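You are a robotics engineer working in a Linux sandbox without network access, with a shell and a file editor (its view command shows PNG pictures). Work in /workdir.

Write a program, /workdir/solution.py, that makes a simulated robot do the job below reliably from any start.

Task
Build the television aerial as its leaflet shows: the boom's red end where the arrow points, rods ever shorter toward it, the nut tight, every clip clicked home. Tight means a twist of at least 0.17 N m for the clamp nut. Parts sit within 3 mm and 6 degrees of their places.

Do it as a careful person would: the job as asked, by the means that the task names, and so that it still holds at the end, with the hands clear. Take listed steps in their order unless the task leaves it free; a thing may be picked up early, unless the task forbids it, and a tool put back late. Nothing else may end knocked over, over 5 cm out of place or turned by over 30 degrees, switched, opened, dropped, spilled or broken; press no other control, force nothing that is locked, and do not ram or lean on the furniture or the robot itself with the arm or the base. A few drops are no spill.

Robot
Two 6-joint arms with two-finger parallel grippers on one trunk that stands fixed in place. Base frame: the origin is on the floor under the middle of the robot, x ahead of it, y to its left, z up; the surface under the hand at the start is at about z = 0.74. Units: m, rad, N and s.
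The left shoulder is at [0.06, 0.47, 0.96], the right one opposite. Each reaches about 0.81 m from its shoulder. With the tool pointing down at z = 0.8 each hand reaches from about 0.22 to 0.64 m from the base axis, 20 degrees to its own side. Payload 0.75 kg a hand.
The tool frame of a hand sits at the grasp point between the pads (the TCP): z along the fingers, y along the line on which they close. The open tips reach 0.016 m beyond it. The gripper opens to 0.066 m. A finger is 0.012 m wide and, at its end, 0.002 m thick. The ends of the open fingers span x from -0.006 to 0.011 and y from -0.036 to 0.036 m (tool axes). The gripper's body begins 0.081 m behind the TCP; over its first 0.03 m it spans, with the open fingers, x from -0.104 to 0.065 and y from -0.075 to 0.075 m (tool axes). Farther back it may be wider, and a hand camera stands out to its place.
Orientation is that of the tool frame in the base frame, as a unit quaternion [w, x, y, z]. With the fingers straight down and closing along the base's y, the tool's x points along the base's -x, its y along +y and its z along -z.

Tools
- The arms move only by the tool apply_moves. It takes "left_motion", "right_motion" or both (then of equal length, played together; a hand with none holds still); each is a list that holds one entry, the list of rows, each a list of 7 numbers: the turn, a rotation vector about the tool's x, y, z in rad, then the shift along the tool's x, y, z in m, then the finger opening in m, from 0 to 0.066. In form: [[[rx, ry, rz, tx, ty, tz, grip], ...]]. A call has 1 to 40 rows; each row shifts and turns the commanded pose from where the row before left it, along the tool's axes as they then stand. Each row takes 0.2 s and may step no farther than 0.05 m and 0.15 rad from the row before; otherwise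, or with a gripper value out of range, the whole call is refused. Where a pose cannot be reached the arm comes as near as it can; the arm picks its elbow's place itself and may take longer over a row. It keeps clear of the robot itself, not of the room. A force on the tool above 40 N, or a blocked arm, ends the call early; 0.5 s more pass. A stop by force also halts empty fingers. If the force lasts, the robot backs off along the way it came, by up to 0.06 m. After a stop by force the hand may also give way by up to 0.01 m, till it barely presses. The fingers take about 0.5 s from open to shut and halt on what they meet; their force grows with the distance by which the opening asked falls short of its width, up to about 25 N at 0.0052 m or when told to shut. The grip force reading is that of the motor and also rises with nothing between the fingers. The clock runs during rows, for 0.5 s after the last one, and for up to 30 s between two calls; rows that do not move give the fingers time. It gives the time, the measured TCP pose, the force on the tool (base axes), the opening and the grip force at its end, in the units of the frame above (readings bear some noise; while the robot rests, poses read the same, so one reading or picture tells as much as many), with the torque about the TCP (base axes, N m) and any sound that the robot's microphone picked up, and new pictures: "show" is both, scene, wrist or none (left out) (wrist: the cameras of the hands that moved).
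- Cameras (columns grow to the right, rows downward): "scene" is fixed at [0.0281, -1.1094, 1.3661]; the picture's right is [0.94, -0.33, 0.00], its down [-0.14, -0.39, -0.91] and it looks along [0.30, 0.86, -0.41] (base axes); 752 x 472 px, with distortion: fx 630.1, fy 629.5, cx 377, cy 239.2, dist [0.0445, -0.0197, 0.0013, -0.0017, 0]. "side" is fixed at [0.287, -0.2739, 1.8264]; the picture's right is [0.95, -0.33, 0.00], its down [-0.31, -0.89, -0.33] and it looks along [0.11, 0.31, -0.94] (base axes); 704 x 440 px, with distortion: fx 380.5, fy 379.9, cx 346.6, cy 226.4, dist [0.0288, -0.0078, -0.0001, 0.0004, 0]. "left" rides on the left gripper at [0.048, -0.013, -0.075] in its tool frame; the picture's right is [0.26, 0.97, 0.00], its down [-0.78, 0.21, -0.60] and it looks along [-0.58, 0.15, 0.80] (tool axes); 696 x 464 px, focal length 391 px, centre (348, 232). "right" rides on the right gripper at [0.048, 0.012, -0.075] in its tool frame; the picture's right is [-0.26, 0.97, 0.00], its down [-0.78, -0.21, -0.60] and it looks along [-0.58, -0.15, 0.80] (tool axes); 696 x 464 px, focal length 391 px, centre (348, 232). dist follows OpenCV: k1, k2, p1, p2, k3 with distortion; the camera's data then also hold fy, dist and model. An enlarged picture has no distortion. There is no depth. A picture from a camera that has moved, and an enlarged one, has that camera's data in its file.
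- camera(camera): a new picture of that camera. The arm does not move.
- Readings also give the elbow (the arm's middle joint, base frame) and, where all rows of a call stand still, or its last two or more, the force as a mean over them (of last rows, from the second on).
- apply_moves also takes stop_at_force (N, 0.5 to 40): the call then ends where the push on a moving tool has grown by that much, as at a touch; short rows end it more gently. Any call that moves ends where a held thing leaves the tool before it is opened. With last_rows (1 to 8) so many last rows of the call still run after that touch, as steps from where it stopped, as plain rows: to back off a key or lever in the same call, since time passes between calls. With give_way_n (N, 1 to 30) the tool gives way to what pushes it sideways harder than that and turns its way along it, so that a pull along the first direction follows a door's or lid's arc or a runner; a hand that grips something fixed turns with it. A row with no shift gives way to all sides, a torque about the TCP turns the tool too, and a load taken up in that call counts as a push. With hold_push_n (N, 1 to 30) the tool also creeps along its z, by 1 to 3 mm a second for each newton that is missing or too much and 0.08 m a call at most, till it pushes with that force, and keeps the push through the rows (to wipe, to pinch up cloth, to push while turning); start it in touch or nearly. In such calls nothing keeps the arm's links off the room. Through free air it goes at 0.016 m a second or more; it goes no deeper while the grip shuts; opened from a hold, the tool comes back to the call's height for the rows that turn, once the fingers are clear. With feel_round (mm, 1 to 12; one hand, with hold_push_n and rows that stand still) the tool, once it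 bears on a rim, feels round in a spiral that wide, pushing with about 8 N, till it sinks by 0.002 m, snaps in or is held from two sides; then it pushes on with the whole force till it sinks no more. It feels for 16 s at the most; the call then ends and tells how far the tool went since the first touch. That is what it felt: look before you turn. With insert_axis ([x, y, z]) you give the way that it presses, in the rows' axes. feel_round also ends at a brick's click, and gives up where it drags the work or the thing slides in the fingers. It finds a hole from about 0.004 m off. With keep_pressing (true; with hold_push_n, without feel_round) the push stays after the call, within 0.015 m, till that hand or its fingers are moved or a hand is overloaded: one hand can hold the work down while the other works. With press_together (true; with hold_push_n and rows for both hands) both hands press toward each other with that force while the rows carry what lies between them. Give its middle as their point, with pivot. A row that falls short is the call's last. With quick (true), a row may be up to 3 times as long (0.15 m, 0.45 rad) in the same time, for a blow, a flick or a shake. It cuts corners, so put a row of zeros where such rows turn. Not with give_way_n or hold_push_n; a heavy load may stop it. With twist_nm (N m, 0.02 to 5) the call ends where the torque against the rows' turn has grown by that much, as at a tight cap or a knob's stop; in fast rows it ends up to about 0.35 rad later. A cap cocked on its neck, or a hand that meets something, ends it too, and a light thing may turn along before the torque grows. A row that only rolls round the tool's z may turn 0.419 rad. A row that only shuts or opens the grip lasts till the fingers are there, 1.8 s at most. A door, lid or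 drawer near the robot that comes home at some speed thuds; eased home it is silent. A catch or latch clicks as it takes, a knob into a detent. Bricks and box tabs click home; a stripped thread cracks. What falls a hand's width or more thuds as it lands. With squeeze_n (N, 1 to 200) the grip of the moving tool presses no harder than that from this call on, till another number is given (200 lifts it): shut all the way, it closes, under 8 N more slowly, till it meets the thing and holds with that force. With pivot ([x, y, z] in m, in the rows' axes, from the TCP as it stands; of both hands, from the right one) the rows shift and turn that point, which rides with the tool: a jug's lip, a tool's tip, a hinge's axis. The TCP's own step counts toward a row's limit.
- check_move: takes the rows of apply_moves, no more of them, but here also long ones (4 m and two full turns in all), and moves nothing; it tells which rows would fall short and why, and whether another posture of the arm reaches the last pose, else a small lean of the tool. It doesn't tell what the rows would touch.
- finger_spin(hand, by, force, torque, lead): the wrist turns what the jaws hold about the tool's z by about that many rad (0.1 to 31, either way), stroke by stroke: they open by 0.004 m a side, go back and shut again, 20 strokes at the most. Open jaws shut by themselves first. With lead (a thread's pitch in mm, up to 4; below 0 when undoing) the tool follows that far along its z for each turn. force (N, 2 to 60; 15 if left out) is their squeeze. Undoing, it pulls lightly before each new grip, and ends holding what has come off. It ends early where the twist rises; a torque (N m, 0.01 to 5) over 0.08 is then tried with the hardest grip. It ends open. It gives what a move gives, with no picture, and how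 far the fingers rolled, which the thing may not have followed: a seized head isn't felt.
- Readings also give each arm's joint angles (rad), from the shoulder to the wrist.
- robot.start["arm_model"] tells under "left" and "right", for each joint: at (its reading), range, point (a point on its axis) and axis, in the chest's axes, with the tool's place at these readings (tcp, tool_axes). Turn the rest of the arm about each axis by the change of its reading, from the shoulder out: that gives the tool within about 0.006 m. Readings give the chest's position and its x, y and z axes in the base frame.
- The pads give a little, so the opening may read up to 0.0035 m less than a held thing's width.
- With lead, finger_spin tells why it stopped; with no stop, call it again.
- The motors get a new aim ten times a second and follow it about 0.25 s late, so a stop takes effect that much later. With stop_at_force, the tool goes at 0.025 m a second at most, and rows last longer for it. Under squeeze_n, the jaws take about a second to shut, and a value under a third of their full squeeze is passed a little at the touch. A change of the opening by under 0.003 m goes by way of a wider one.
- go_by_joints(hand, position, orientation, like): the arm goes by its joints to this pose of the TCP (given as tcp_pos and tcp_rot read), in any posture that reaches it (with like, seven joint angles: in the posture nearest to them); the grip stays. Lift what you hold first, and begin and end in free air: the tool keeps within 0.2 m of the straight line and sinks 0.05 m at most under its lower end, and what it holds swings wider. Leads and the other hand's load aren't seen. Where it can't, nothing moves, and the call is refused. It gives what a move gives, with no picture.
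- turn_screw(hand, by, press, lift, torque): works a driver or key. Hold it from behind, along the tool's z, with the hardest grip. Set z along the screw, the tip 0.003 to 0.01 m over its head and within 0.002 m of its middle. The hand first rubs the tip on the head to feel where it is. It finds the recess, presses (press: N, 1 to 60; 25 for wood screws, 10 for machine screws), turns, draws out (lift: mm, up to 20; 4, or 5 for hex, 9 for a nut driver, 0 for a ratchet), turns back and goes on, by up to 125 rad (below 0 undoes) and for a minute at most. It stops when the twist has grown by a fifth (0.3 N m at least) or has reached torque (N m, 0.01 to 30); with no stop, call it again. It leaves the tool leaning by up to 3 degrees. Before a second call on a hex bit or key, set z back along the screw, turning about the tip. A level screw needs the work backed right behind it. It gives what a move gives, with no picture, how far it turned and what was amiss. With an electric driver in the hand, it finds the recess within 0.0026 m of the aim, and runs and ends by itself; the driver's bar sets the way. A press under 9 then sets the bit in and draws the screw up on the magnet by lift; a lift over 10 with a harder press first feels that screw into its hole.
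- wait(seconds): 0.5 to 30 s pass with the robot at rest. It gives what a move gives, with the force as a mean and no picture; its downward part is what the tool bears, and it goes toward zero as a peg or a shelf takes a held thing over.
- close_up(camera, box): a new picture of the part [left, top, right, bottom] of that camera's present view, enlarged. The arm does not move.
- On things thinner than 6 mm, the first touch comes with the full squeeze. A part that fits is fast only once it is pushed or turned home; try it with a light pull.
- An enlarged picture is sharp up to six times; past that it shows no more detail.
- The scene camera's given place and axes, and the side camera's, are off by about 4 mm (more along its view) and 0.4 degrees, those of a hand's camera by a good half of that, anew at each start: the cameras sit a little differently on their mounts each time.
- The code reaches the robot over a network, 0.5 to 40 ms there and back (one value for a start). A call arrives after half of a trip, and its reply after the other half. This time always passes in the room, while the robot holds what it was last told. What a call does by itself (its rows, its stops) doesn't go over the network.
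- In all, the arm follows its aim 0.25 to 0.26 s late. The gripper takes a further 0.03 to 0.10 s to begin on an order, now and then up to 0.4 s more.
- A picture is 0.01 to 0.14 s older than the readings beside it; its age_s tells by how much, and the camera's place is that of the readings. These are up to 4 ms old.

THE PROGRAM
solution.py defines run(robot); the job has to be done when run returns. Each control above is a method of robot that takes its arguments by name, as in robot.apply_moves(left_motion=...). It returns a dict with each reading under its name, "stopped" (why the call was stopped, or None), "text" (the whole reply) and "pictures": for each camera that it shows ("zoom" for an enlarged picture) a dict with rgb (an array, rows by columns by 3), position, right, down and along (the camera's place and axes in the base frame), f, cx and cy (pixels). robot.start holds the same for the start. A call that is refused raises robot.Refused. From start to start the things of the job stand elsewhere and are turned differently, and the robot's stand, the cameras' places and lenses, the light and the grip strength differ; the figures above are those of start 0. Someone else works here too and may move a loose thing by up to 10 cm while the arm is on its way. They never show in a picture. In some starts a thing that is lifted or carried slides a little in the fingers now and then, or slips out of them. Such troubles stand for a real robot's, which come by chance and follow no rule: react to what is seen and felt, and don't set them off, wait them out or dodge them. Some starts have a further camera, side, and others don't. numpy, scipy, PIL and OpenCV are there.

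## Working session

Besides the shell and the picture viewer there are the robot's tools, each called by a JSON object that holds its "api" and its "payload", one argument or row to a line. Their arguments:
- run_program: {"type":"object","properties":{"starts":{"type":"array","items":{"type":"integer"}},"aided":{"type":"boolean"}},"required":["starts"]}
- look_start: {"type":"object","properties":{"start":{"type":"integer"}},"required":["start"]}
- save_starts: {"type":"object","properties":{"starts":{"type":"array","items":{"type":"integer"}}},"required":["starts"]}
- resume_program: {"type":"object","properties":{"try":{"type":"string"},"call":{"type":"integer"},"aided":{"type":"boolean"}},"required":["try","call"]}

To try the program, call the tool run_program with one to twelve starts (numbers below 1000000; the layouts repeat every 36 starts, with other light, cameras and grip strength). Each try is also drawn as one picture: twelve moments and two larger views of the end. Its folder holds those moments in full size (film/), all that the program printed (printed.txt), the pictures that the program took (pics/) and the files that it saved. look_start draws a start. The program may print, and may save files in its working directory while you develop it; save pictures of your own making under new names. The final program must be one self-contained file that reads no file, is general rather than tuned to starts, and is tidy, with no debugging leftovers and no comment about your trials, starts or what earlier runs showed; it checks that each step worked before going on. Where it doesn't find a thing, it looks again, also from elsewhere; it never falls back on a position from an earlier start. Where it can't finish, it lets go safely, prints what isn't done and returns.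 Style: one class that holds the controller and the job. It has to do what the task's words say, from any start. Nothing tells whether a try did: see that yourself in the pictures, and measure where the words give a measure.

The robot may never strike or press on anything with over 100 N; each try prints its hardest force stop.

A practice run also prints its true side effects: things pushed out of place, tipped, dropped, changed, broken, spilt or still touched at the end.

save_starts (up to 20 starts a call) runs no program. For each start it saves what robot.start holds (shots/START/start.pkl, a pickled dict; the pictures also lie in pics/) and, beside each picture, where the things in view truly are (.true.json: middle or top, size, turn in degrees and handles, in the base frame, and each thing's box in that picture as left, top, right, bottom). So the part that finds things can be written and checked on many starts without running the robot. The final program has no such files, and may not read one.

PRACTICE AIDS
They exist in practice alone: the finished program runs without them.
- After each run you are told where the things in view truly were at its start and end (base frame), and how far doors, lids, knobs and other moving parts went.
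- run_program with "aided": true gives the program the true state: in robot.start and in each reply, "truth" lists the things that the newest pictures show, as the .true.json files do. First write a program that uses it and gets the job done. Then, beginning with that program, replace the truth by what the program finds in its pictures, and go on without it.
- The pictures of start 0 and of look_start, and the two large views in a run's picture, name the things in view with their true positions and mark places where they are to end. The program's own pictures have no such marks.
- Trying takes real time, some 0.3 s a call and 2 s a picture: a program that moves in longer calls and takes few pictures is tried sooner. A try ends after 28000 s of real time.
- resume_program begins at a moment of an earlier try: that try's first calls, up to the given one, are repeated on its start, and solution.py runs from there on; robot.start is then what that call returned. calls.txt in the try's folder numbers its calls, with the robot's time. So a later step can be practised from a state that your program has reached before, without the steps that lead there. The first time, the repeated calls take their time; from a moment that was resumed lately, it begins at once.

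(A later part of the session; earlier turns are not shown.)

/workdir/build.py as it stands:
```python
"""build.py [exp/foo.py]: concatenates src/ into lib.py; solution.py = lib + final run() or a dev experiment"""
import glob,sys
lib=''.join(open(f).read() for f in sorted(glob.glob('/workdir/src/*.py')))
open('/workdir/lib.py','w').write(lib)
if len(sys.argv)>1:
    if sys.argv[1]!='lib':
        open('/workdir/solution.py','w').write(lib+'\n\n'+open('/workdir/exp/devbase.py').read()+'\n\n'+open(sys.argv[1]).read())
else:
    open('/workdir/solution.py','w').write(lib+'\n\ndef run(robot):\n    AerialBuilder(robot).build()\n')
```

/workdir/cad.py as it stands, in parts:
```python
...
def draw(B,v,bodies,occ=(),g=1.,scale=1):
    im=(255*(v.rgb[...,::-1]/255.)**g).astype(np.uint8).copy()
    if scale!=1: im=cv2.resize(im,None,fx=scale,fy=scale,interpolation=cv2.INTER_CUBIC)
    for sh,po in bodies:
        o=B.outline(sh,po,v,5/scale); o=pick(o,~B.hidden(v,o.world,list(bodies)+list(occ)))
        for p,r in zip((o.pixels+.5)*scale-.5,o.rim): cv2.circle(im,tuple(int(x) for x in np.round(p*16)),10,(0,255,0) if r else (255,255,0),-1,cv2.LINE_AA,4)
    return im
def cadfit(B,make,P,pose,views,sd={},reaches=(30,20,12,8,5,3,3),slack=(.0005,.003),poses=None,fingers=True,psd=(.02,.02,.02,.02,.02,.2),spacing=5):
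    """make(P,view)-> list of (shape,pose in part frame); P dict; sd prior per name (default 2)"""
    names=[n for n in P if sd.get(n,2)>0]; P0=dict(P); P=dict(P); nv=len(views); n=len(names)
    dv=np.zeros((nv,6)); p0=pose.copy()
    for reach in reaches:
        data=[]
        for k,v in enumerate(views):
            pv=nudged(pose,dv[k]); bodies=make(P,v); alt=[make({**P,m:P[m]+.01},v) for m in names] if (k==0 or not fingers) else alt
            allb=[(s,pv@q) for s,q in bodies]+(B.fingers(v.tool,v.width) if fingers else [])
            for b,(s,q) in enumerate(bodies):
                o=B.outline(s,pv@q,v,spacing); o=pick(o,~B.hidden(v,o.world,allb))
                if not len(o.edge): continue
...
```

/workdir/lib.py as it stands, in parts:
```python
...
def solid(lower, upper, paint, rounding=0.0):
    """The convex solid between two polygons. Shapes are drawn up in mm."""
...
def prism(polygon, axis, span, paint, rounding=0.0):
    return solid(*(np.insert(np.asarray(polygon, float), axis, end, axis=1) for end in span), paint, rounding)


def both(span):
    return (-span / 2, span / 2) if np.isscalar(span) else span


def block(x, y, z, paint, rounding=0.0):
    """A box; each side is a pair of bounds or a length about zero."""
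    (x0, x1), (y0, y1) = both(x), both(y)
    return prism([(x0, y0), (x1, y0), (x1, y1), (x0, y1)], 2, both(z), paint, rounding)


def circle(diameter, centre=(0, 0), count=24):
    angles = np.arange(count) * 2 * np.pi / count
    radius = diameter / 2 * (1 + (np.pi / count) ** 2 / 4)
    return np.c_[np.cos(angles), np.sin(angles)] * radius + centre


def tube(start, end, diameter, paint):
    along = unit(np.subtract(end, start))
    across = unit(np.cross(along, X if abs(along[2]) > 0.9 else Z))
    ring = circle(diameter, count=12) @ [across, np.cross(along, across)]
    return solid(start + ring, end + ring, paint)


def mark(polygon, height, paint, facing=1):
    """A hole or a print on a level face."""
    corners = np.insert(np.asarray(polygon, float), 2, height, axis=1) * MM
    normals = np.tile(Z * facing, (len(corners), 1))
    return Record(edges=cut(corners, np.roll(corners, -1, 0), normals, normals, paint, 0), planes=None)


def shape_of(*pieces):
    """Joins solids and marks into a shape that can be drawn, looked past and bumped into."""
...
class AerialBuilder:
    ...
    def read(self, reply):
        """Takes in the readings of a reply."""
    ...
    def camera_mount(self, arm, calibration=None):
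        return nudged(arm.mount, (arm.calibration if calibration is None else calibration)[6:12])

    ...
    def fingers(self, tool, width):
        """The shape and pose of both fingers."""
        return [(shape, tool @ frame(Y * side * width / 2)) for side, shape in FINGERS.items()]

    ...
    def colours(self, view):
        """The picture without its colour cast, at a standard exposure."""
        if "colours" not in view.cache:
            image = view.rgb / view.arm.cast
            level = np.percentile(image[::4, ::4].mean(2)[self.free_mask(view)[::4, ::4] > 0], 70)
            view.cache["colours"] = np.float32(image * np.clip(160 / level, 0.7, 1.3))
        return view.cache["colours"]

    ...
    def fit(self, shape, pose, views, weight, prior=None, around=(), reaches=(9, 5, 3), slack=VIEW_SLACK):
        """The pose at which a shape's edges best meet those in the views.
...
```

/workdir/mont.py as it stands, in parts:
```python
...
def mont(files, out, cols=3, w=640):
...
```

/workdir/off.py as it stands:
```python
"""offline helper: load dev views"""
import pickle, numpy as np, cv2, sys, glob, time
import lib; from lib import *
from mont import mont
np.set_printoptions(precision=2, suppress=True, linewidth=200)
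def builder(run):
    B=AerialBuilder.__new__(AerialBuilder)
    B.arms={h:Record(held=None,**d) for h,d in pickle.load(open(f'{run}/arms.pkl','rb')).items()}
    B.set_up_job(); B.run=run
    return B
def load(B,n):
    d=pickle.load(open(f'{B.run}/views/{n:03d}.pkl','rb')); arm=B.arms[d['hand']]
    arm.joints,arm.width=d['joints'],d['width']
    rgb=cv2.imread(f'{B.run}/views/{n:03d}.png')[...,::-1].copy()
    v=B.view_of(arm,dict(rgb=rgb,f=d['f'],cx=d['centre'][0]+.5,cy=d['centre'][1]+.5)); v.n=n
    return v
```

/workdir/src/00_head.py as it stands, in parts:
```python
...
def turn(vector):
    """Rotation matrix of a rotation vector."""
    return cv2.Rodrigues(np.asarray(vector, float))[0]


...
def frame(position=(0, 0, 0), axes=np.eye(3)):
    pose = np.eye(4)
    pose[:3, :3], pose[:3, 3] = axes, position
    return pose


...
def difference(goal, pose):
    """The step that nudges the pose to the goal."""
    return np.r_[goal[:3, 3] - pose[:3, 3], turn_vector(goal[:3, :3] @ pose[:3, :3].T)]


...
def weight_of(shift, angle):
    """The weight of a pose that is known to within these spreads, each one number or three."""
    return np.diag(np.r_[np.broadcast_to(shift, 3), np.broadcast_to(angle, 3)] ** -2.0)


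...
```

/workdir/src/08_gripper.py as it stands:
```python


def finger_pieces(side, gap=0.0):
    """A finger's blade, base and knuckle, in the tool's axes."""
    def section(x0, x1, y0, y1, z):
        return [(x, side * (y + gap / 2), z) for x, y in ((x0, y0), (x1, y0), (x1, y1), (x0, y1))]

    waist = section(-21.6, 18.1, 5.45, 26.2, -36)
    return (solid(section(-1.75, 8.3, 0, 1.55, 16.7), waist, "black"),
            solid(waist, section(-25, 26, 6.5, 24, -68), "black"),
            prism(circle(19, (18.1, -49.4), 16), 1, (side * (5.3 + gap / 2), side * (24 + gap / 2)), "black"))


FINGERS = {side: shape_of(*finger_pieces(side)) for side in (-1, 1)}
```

```bash
cd /workdir && sed -i 's/section(-21.6, 18.1, 5.45, 26.2, -36)/section(-21.3, 18.4, 5.45, 26.2, -36.6)/; s/section(-1.75, 8.3, 0, 1.55, 16.7)/section(-1.75, 8.3, 0, 1.55, 16.05)/; s/(18.1, -49.4)/(18.4, -50)/' src/08_gripper.py && python3 build.py lib && cat > c_parts.py <<'E'
from cad import *
B=builder('runs/011_start0'); I=pickle.load(open('runs/011_start0/index.pkl','rb'))
S=[load(B,n) for n in range(16)]
for h,a in B.arms.items():
    vs=[v for v in S if v.arm is a]; M=B.camera_mount(a); ws=[]
    for v in vs: B.colours(v); ws.append(Record(**{**vars(v),'camera':M,'blockers':[]}))
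    sh=shape_of(*[finger_pieces(k,vs[0].width*1e3)[0] for k in (-1,1)])
    f=B.fit(sh,np.eye(4),ws,weight_of(.002,.003),reaches=(36,18,8,3),slack=np.zeros(6))
    if len(sys.argv)<2: print(h,difference(f.pose,np.eye(4))*1e3,f.score,a.calibration[6:12]*1e3)
def views(*names): return [load(B,n) for i in I if i[0] in names for n in i[1:3]]
def run(names,fn,P,pose,sd={},g=.6,show=(1,3,5,7,9,0),**k):
    V=views(*names); make=lambda p,v:[(fn(p),np.eye(4))]
    P,pose,ps=cadfit(B,make,P,pose,V,sd,**k)
    pickle.dump((P,pose),open(f'tmp/cad_{names[0]}.pkl','wb'))
    return [draw(B,V[i],[(fn(P),ps[i])],B.fingers(V[i].tool,V[i].width),g=g) for i in show]
at=lambda x,y,z,d:frame([x,y,z],turn(Z*np.radians(d)))
def leg(p,s,length,paint,top):
    i,o,c=p['li'],p['lo'],p['lc']
    return prism([(s*(i+c),0),(s*o,0),(s*o,top),(s*i,top),(s*i,p['lh'])],0,both(length),paint,.15)
def director(p,paint='red',L=None):
    L=p['L']
    return shape_of(block(p['bx'],p['by'],(p['z0'],p['z1']),paint,.7),*[leg(p,s,p['lx'],paint,p['z0']) for s in(-1,1)],
      prism(circle(p['pd'],count=12),2,(p['pz'],p['z0']),paint),tube((0,-L/2+p['cl'],p['rz']),(0,L/2-p['cl'],p['rz']),p['rd'],'metal'),
      *[tube((0,s*(L/2-p['cl']),p['rz']),(0,s*L/2,p['rz']),p['cd'],paint) for s in (-1,1)])
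def foot(p):
    ar=[(p['a0'],-p['aw']),(p['a1'],-p['aw']),(p['a1'],-p['ab']),(p['a2'],0),(p['a1'],p['ab']),(p['a1'],p['aw']),(p['a0'],p['aw'])]
    return shape_of(block((p['x0'],p['x1']),(p['y0'],p['y1']),(0,p['h']),'black',6),block(p['px'],p['py'],(p['h'],p['ph']),'black',.5),
      *[prism([(s*p['wi'],p['ph']),(s*p['wo'],p['ph']),(s*p['wo'],p['wh']),(s*p['wc'],p['wh']),(s*p['wi'],p['wm'])],0,both(p['px']),'black') for s in(-1,1)],
      prism(circle(p['sd'],count=12),2,(p['ph'],p['sh']-p['sc']),'metal'),solid(np.c_[circle(p['sd'],count=12),[p['sh']-p['sc']]*12],np.c_[circle(p['st'],count=12),[p['sh']]*12],'metal'),
      prism(circle(p['kd'],(0,p['ky']),12),2,(p['nh'],p['kh']),'metal'),
      prism(circle(p['nd'],count=6)@turn(Z*p['na']*.1)[:2,:2]+(0,p['ky']),2,(p['h'],p['nh']),'metal'),mark(np.add(ar,(0,p['ay'])),p['h']+.2,'red'))
def boom(p):
    H=[p['h%d'%i] for i in range(10)]+[0]
    return shape_of(block((p['x0'],p['x1']),p['w'],(0,p['w']),'metal',.1),block((p['x1'],p['x2']),p['cw'],(p['w']/2-p['cw']/2,p['w']/2+p['cw']/2),'red',.7),
      block((p['xm'],p['x0']),p['cw'],(p['w']/2-p['cw']/2,p['w']/2+p['cw']/2),'black',.7),*[mark(circle(p['hd'] if h else p['sd'],(h,0),16),p['w'],'metal') for h in H])
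if __name__=='__main__':
  ims=[]
  if 'red' in sys.argv: ims+=run(['red'],director,dict(bx=12,by=21,z0=8,z1=21,li=7.7,lo=10.5,lc=1.2,lh=2,lx=12,pd=5,pz=3,L=149,cl=5,rz=15,rd=6,cd=7),at(.379,.236,.742,0),g=1)
  if 'foot' in sys.argv: ims+=run(['foot'],foot,dict(x0=-90,x1=90,y0=-55,y1=55,h=22,px=30,py=22,ph=59,wi=7.8,wo=11.5,wh=66,wc=9.5,wm=63.5,sd=6,sh=88,sc=1.2,st=4,kd=5,ky=-40,nh=24.5,kh=36.5,nd=12,na=5,a0=44.5,a1=58,a2=72.5,aw=4,ab=12,ay=-31.5),at(.5714,.0416,.7423,86),dict(y0=5,y1=5,na=5),spacing=7,show=(1,3,5,0,2,8))
  if 'boom' in sys.argv: ims+=run(['boomL','boomR'],boom,dict(x0=-216,x1=214,x2=222,xm=-220,w=15,cw=15.4,hd=6,sd=6.5,h0=-195,h1=-140,h2=-92,h3=-46,h4=44,h5=76,h6=108,h7=140,h8=172,h9=204),at(.318,.055,.758,-88),{k:5 for k in 'x0 x1 x2 xm h0 h1 h2 h3 h4 h5 h6 h7 h8 h9'.split()},g=1,spacing=7,show=(1,3,5,13,15,17))
  if ims: mont(ims,'tmp/m.png',3,660)
E
python3 c_parts.py; python3 c_parts.py red foot boom
```

```text
left [ 0.11 -0.4   0.43 -1.99  3.83 -0.55] 0.6033482925946614 [ 0.88 -1.35 -1.21  0.65 -1.13  0.27]
right [-0.41 -0.68 -1.85  3.31  2.72  1.43] 0.5820486257065887 [-2.42  0.49  0.84 -1.27 -1.12 -0.01]
bx=12.14(0.04) by=22.97(0.05) z0=9.58(0.07) z1=21.12(0.08) li=7.71(0.04) lo=11.43(0.03) lc=1.61(0.17) lh=1.59(0.12) lx=10.54(0.06) pd=5.35(0.17) pz=3.26(0.14) L=148.33(0.41) cl=5.29(0.18) rz=15.98(0.08) rd=2.41(0.02) cd=5.82(0.21) score 0.28
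pose [381.77 238.03 740.84] 0.44 1.56 dv [0.58 0.3  0.24 0.74 0.6  1.71]
x0=-89.61(0.15) x1=89.65(0.15) y0=-56.13(0.10) y1=56.86(0.09) h=17.82(0.12) px=31.97(0.06) py=23.58(0.07) ph=56.17(0.15) wi=7.96(0.04) wo=11.96(0.03) wh=63.11(0.16) wc=7.87(0.03) wm=63.61(1.75) sd=5.94(0.05) sh=87.89(0.22) sc=2.42(0.17) st=4.03(0.18) kd=5.11(0.14) ky=-40.24(0.09) nh=20.36(0.22) kh=32.29(0.23) nd=11.99(0.12) na=5.28(0.28) a0=44.67(0.12) a1=58.26(0.12) a2=73.16(0.20) aw=4.81(0.06) ab=12.46(0.15) ay=-32.32(0.09) score 0.62
pose [572.17  40.74 745.66] 86.64 0.43 dv [0.23 0.14 0.19 1.69 2.19 0.87]
x0=-210.81(0.25) x1=214.03(0.25) x2=223.87(0.27) xm=-216.59(0.27) w=15.16(0.02) cw=13.88(0.13) hd=6.55(0.06) sd=6.44(0.19) h0=-190.82(0.26) h1=-137.04(0.24) h2=-91.24(0.24) h3=-46.41(0.23) h4=41.68(0.23) h5=74.93(0.22) h6=108.02(0.22) h7=141.02(0.23) h8=174.03(0.24) h9=207.05(0.26) score 0.72
pose [320.67  57.49 758.88] -87.31 0.58 dv [0.72 0.73 0.58 1.62 0.95 2.14]
```

View /workdir/tmp/m.png

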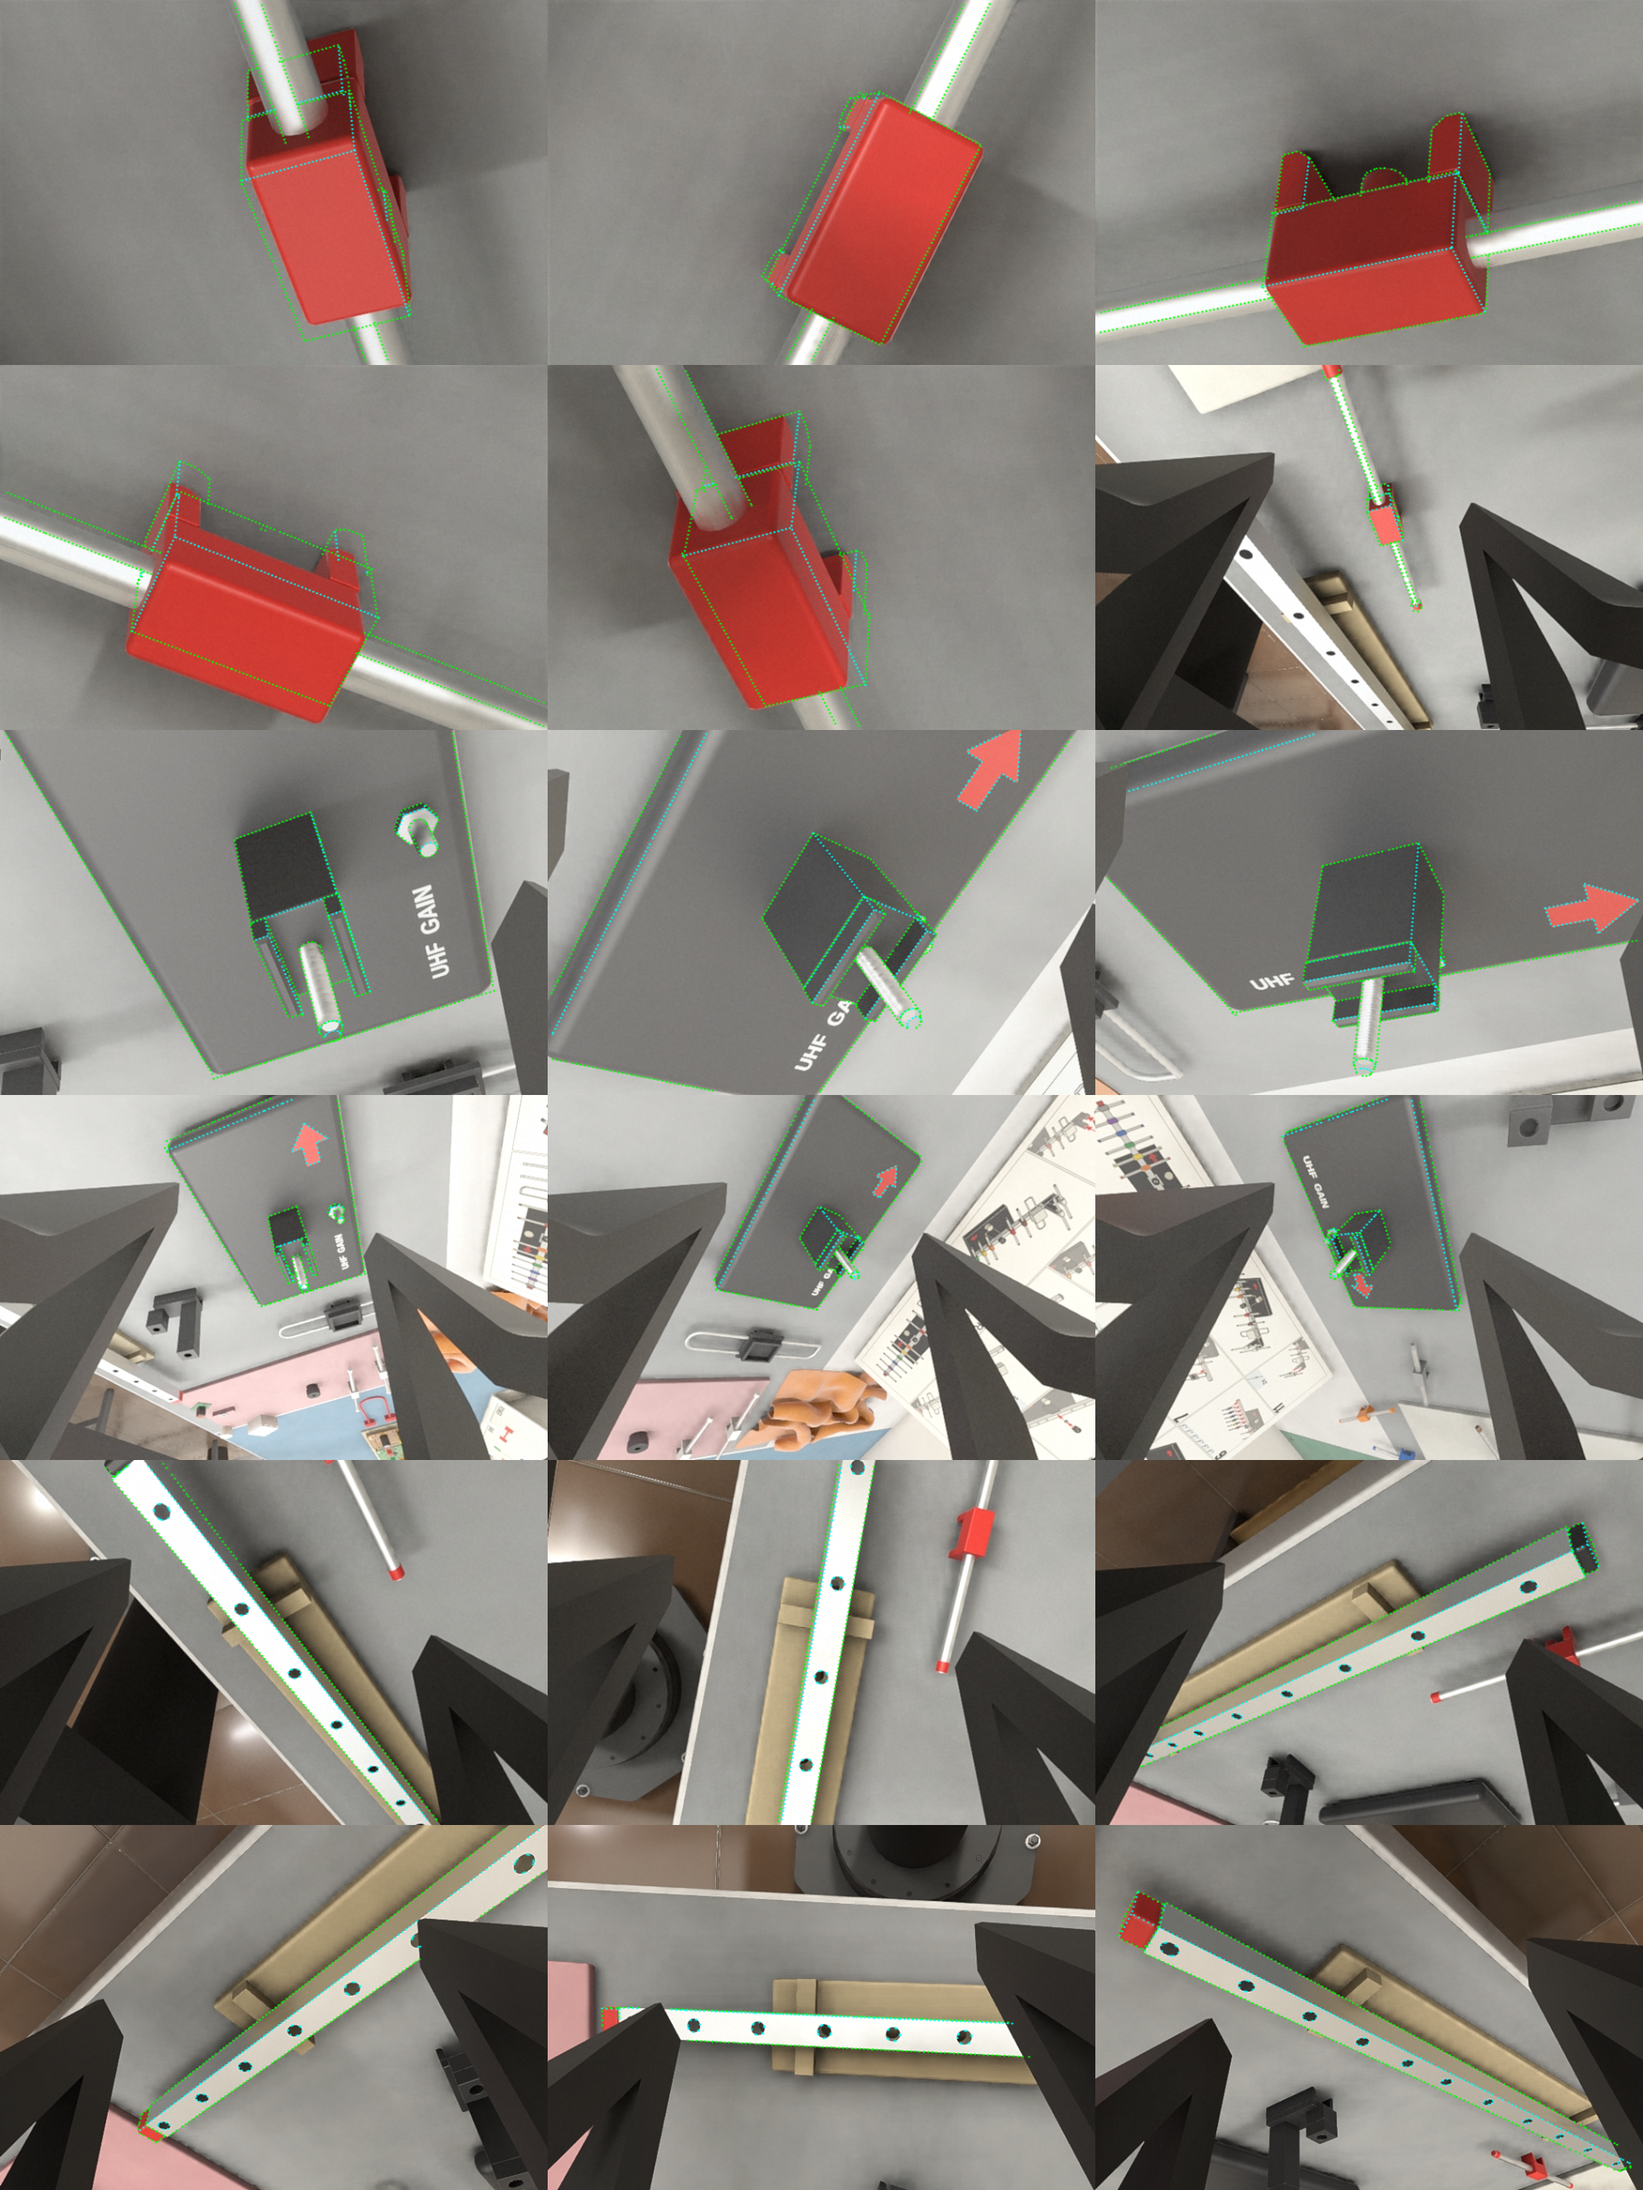

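```bash
cd /workdir && python3 - <<'E'
s=open('c_parts.py').read()
s=s.replace("""    P,pose,ps=cadfit(B,make,P,pose,V,sd,**k)
""","""    f=B.fit(fn(P),pose,V[::2],weight_of(.01,[.02,.02,.1]),reaches=(24,16,12,8,5,3),slack=np.repeat([.001,.003],3))
    P,pose,ps=cadfit(B,make,P,f.pose,V,sd,poses=[p for p in f.seen for _ in 'ab'],reaches=(16,12,8,6,4,3),slack=(.001,.004),**k)
""")
s=s[:s.index("if __name__")]+'''
def ring(o,i,z,paint): return [prism(circle(o),2,z,paint),mark(circle(i),z[1],paint)]
def washer(p): return shape_of(*ring(p['o'],p['i'],(0,p['h']),'metal'))
def nut(p): return shape_of(prism(circle(p['d']),2,(0,p['z']),'black'),*ring(p['o'],p['i'],(p['z'],p['h']),'black'))
def knob(p): return shape_of(prism(circle(p['o']),2,(0,p['h']),'white',.8))
def cover(p): return shape_of(block(p['x'],p['y'],(0,p['h']),'white',.7))
def balun(p): return shape_of(block(p['x'],p['y'],(0,p['t']),'board',.1),block(p['cx'],p['cy'],(p['t'],p['h']),'black',2))
def dipole(p):
    a,L,z=p['a'],p['L']/2-p['rd']/2,p['rz']; R=a
    arc=[(R*np.cos(t),L-R+R*np.sin(t),z) for t in np.linspace(0,np.pi,7)]
    return shape_of(block(p['x'],p['y'],(p['z0'],p['z1']),'black',.6),
      *[block((s*p['ix']/2,s*p['ox']/2),p['oy'],(p['z1'],p['h']),'black',.6) for s in(-1,1)],*[block(p['ix'],(s*p['iy']/2,s*p['oy']/2),(p['z1'],p['h']),'black',.6) for s in(-1,1)],
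      *[leg(p,s,p['lx'],'black',p['z0']) for s in(-1,1)],*[tube((s*a,-L+5,z),(s*a,L-R,z),p['rd'],'metal') for s in(-1,1)],*[tube(u,v,p['rd'],'metal') for u,v in zip(arc,arc[1:])],tube((-a,-L,z),(a,-L,z),p['rd'],'metal'))
def bracket(p):
    w=p['w']
    return shape_of(block(p['x'],p['y'],(p['z0'],p['z1']),'black',.6),*[leg(p,s,p['lx'],'black',p['z0']) for s in(-1,1)],
      block((p['a']-p['tx']/2,p['a']+p['tx']/2),p['ty'],(p['z1'],p['H']),'black',.4),block((p['b']-p['sx']/2,p['b']+p['sx']/2),p['sy'],(p['z1'],p['s0']),'black',.4),
      block((p['b']-w/2,p['b']+w/2),p['wy'],(p['s0'],p['h']),'black',.4),mark(circle(p['hd'],(p['a'],0),16),p['H'],'black'),mark(circle(p['hd'],(p['b'],0),16),p['h'],'black'))
D=dict(bx=12,by=23,z0=8,z1=21,li=7.7,lo=11,lc=1.2,lh=2,lx=12,pd=5.5,pz=3,L=149,cl=5,rz=15,rd=6,cd=6.5)
if __name__=='__main__':
  ims=[]; A=sys.argv; sh=dict(show=(1,3,5))
  if 'red' in A: ims+=run(['red'],director,D,at(.3818,.238,.743,0),dict(rd=.01),g=1,show=(1,5,7))
  if 'washer' in A: ims+=run(['washer'],washer,dict(o=12,i=6.4,h=1.6),at(.339,-.277,.758,0),g=1,**sh)
  if 'nut' in A: ims+=run(['clamp nut'],nut,dict(o=22,i=6,h=16,d=18,z=6),at(.496,-.287,.751,0),**sh)
  if 'knob' in A: ims+=run(['gain knob'],knob,dict(o=22,h=16),at(.302,-.355,.750,0),g=1,**sh)
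  if 'cover' in A: ims+=run(['dipole cover'],cover,dict(x=39,y=43,h=21),at(.372,-.366,.750,-60),g=1,**sh)
  if 'balun' in A: ims+=run(['balun board'],balun,dict(x=24,y=28,t=1.6,cx=11,cy=14,h=16),at(.317,-.241,.750,-56),**sh)
  if 'dipole' in A: ims+=run(['dipole'],dipole,dict(x=39,y=43,z0=8,z1=12,ix=25,ox=31,iy=29,oy=35,h=20,li=7.7,lo=11,lc=1.2,lh=2,lx=24,a=12,L=164,rd=4.5,rz=11),at(.587,-.119,.745,85),show=(1,5,7,9,0,2))
  if 'bracket' in A: ims+=run(['bracket'],bracket,dict(x=50,y=23,z0=8,z1=12,li=7.7,lo=11,lc=1.2,lh=2,lx=50,a=17,b=-17,tx=15,ty=15,H=71,sx=10,sy=12,s0=22,w=15,wy=15,h=36,hd=6.5),at(.430,-.0086,.744,-12),show=(1,3,5,7,9,11))
  if ims: mont(ims,'tmp/m.png',3,600)
'''
open('c_parts.py','w').write(s)
s=open('cad.py').read()
s=s.replace("dv=np.zeros((nv,6)); p0","dv=np.zeros((nv,6)) if poses is None else np.array([difference(q,pose) for q in poses]); p0")
open('cad.py','w').write(s)
E
python3 c_parts.py red washer nut knob cover balun
```

```text
bx=12.08(0.03) by=23.18(0.05) z0=9.24(0.05) z1=20.88(0.07) li=7.85(0.03) lo=11.60(0.03) lc=1.60(0.14) lh=1.41(0.09) lx=12.16(0.04) pd=6.20(0.17) pz=3.08(0.13) L=150.05(0.51) cl=5.63(0.16) rz=15.07(0.06) rd=5.99(0.01) cd=6.35(0.17) score 0.46
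pose [383.52 238.07 739.74] 0.39 0.16 dv [0.53 0.24 0.33 2.66 3.01 1.46]
o=12.01(0.06) i=6.60(0.04) h=0.00(0.04) score 0.81
pose [ 343.04 -278.49  761.58] 0.2 0.38 dv [0.62 0.42 0.26 0.13 0.15 0.02]
o=21.88(0.09) i=6.63(0.03) h=15.99(0.09) d=19.44(0.10) z=6.34(0.08) score 0.53
pose [ 499.18 -288.25  752.  ] 1.66 0.36 dv [0.53 0.5  0.3  0.59 1.04 0.09]
o=22.11(0.10) h=16.13(0.09) score 0.69
pose [ 306.57 -357.12  751.48] -7.83 0.53 dv [0.62 0.34 0.26 1.18 0.74 0.11]
x=38.90(0.17) y=42.88(0.19) h=20.68(0.11) score 0.83
pose [ 376.83 -367.9   751.5 ] -59.58 0.51 dv [0.55 0.5  0.29 1.51 0.88 0.84]
x=24.35(0.11) y=28.32(0.13) t=0.06(0.03) cx=11.91(0.06) cy=13.93(0.07) h=14.93(0.09) score 0.47
pose [ 320.54 -242.65  753.41] -55.65 0.28 dv [0.6  0.51 0.34 1.18 2.01 0.91]
```

View /workdir/tmp/m.png

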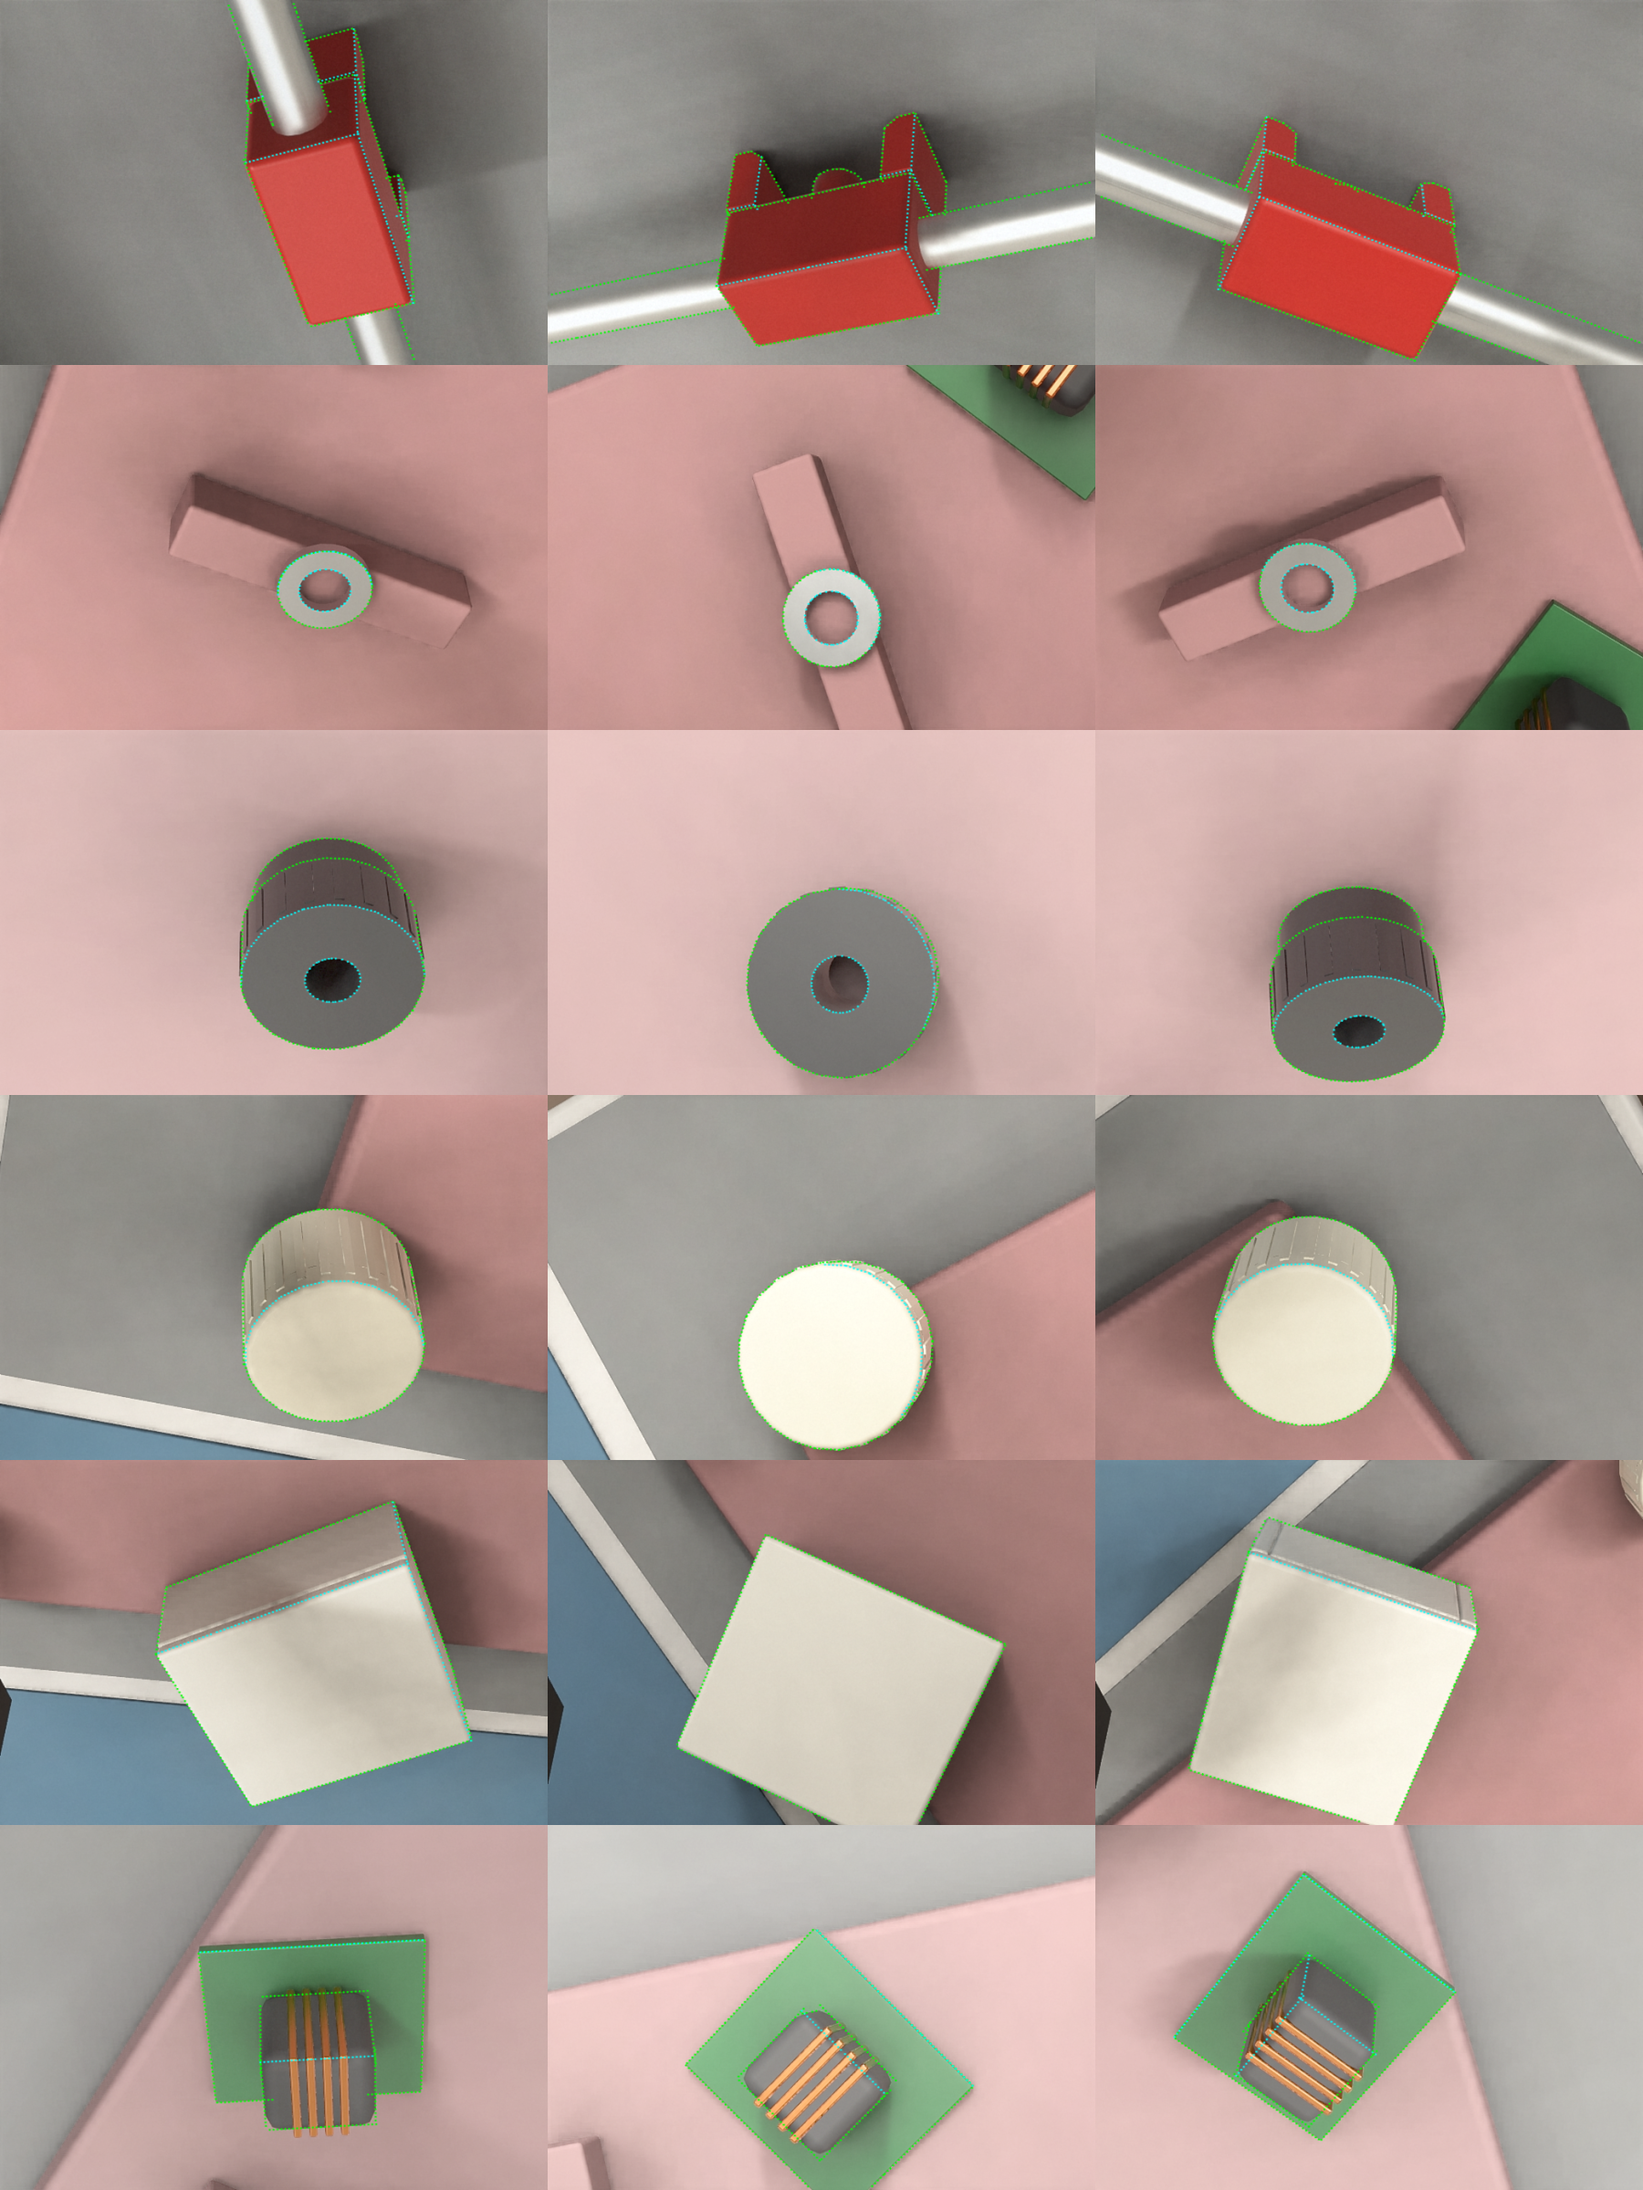

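```bash
cd /workdir && sed -i "s/z0=8,z1=12,ix=25,ox=31,iy=29,oy=35,h=20,li=7.7,lo=11,lc=1.2,lh=2,lx=24/z0=9,z1=13,ix=25,ox=32,iy=29,oy=36,h=20,li=7.8,lo=11.6,lc=1.6,lh=1.4,lx=24/; s/x=50,y=23,z0=8,z1=12,li=7.7,lo=11,lc=1.2,lh=2/x=50,y=23,z0=9,z1=13,li=7.8,lo=11.6,lc=1.6,lh=1.4/; s/at(.430,-.0086,.744,-12)/at(.430,-.0086,.7445,-12)/" c_parts.py && python3 c_parts.py dipole bracket
```

```text
x=39.13(0.12) y=42.77(0.14) z0=11.07(0.09) z1=11.15(0.09) ix=25.82(0.09) ox=31.91(0.10) iy=29.86(0.10) oy=35.86(0.11) h=17.98(0.10) li=9.27(0.05) lo=12.73(0.05) lc=1.83(0.54) lh=1.03(0.30) lx=24.36(0.11) a=11.93(0.04) L=163.69(0.54) rd=3.79(0.02) rz=9.09(0.09) score 0.47
pose [ 587.59 -120.2   746.4 ] 85.81 0.16 dv [0.8  0.65 0.81 1.84 2.73 1.67]
x=47.10(0.16) y=22.75(0.07) z0=9.43(0.10) z1=14.99(0.11) li=7.94(0.13) lo=11.39(0.04) lc=1.93(0.88) lh=1.25(0.43) lx=47.24(0.19) a=15.66(0.07) b=-18.28(0.07) tx=15.70(0.06) ty=14.88(0.05) H=70.95(0.25) sx=15.64(0.08) sy=14.68(0.07) s0=25.64(0.14) w=15.67(0.06) wy=14.77(0.06) h=35.04(0.16) hd=7.21(0.05) score 0.58
pose [431.99  -8.32 744.89] -11.79 0.37 dv [0.83 0.69 0.34 1.42 1.63 1.17]
```

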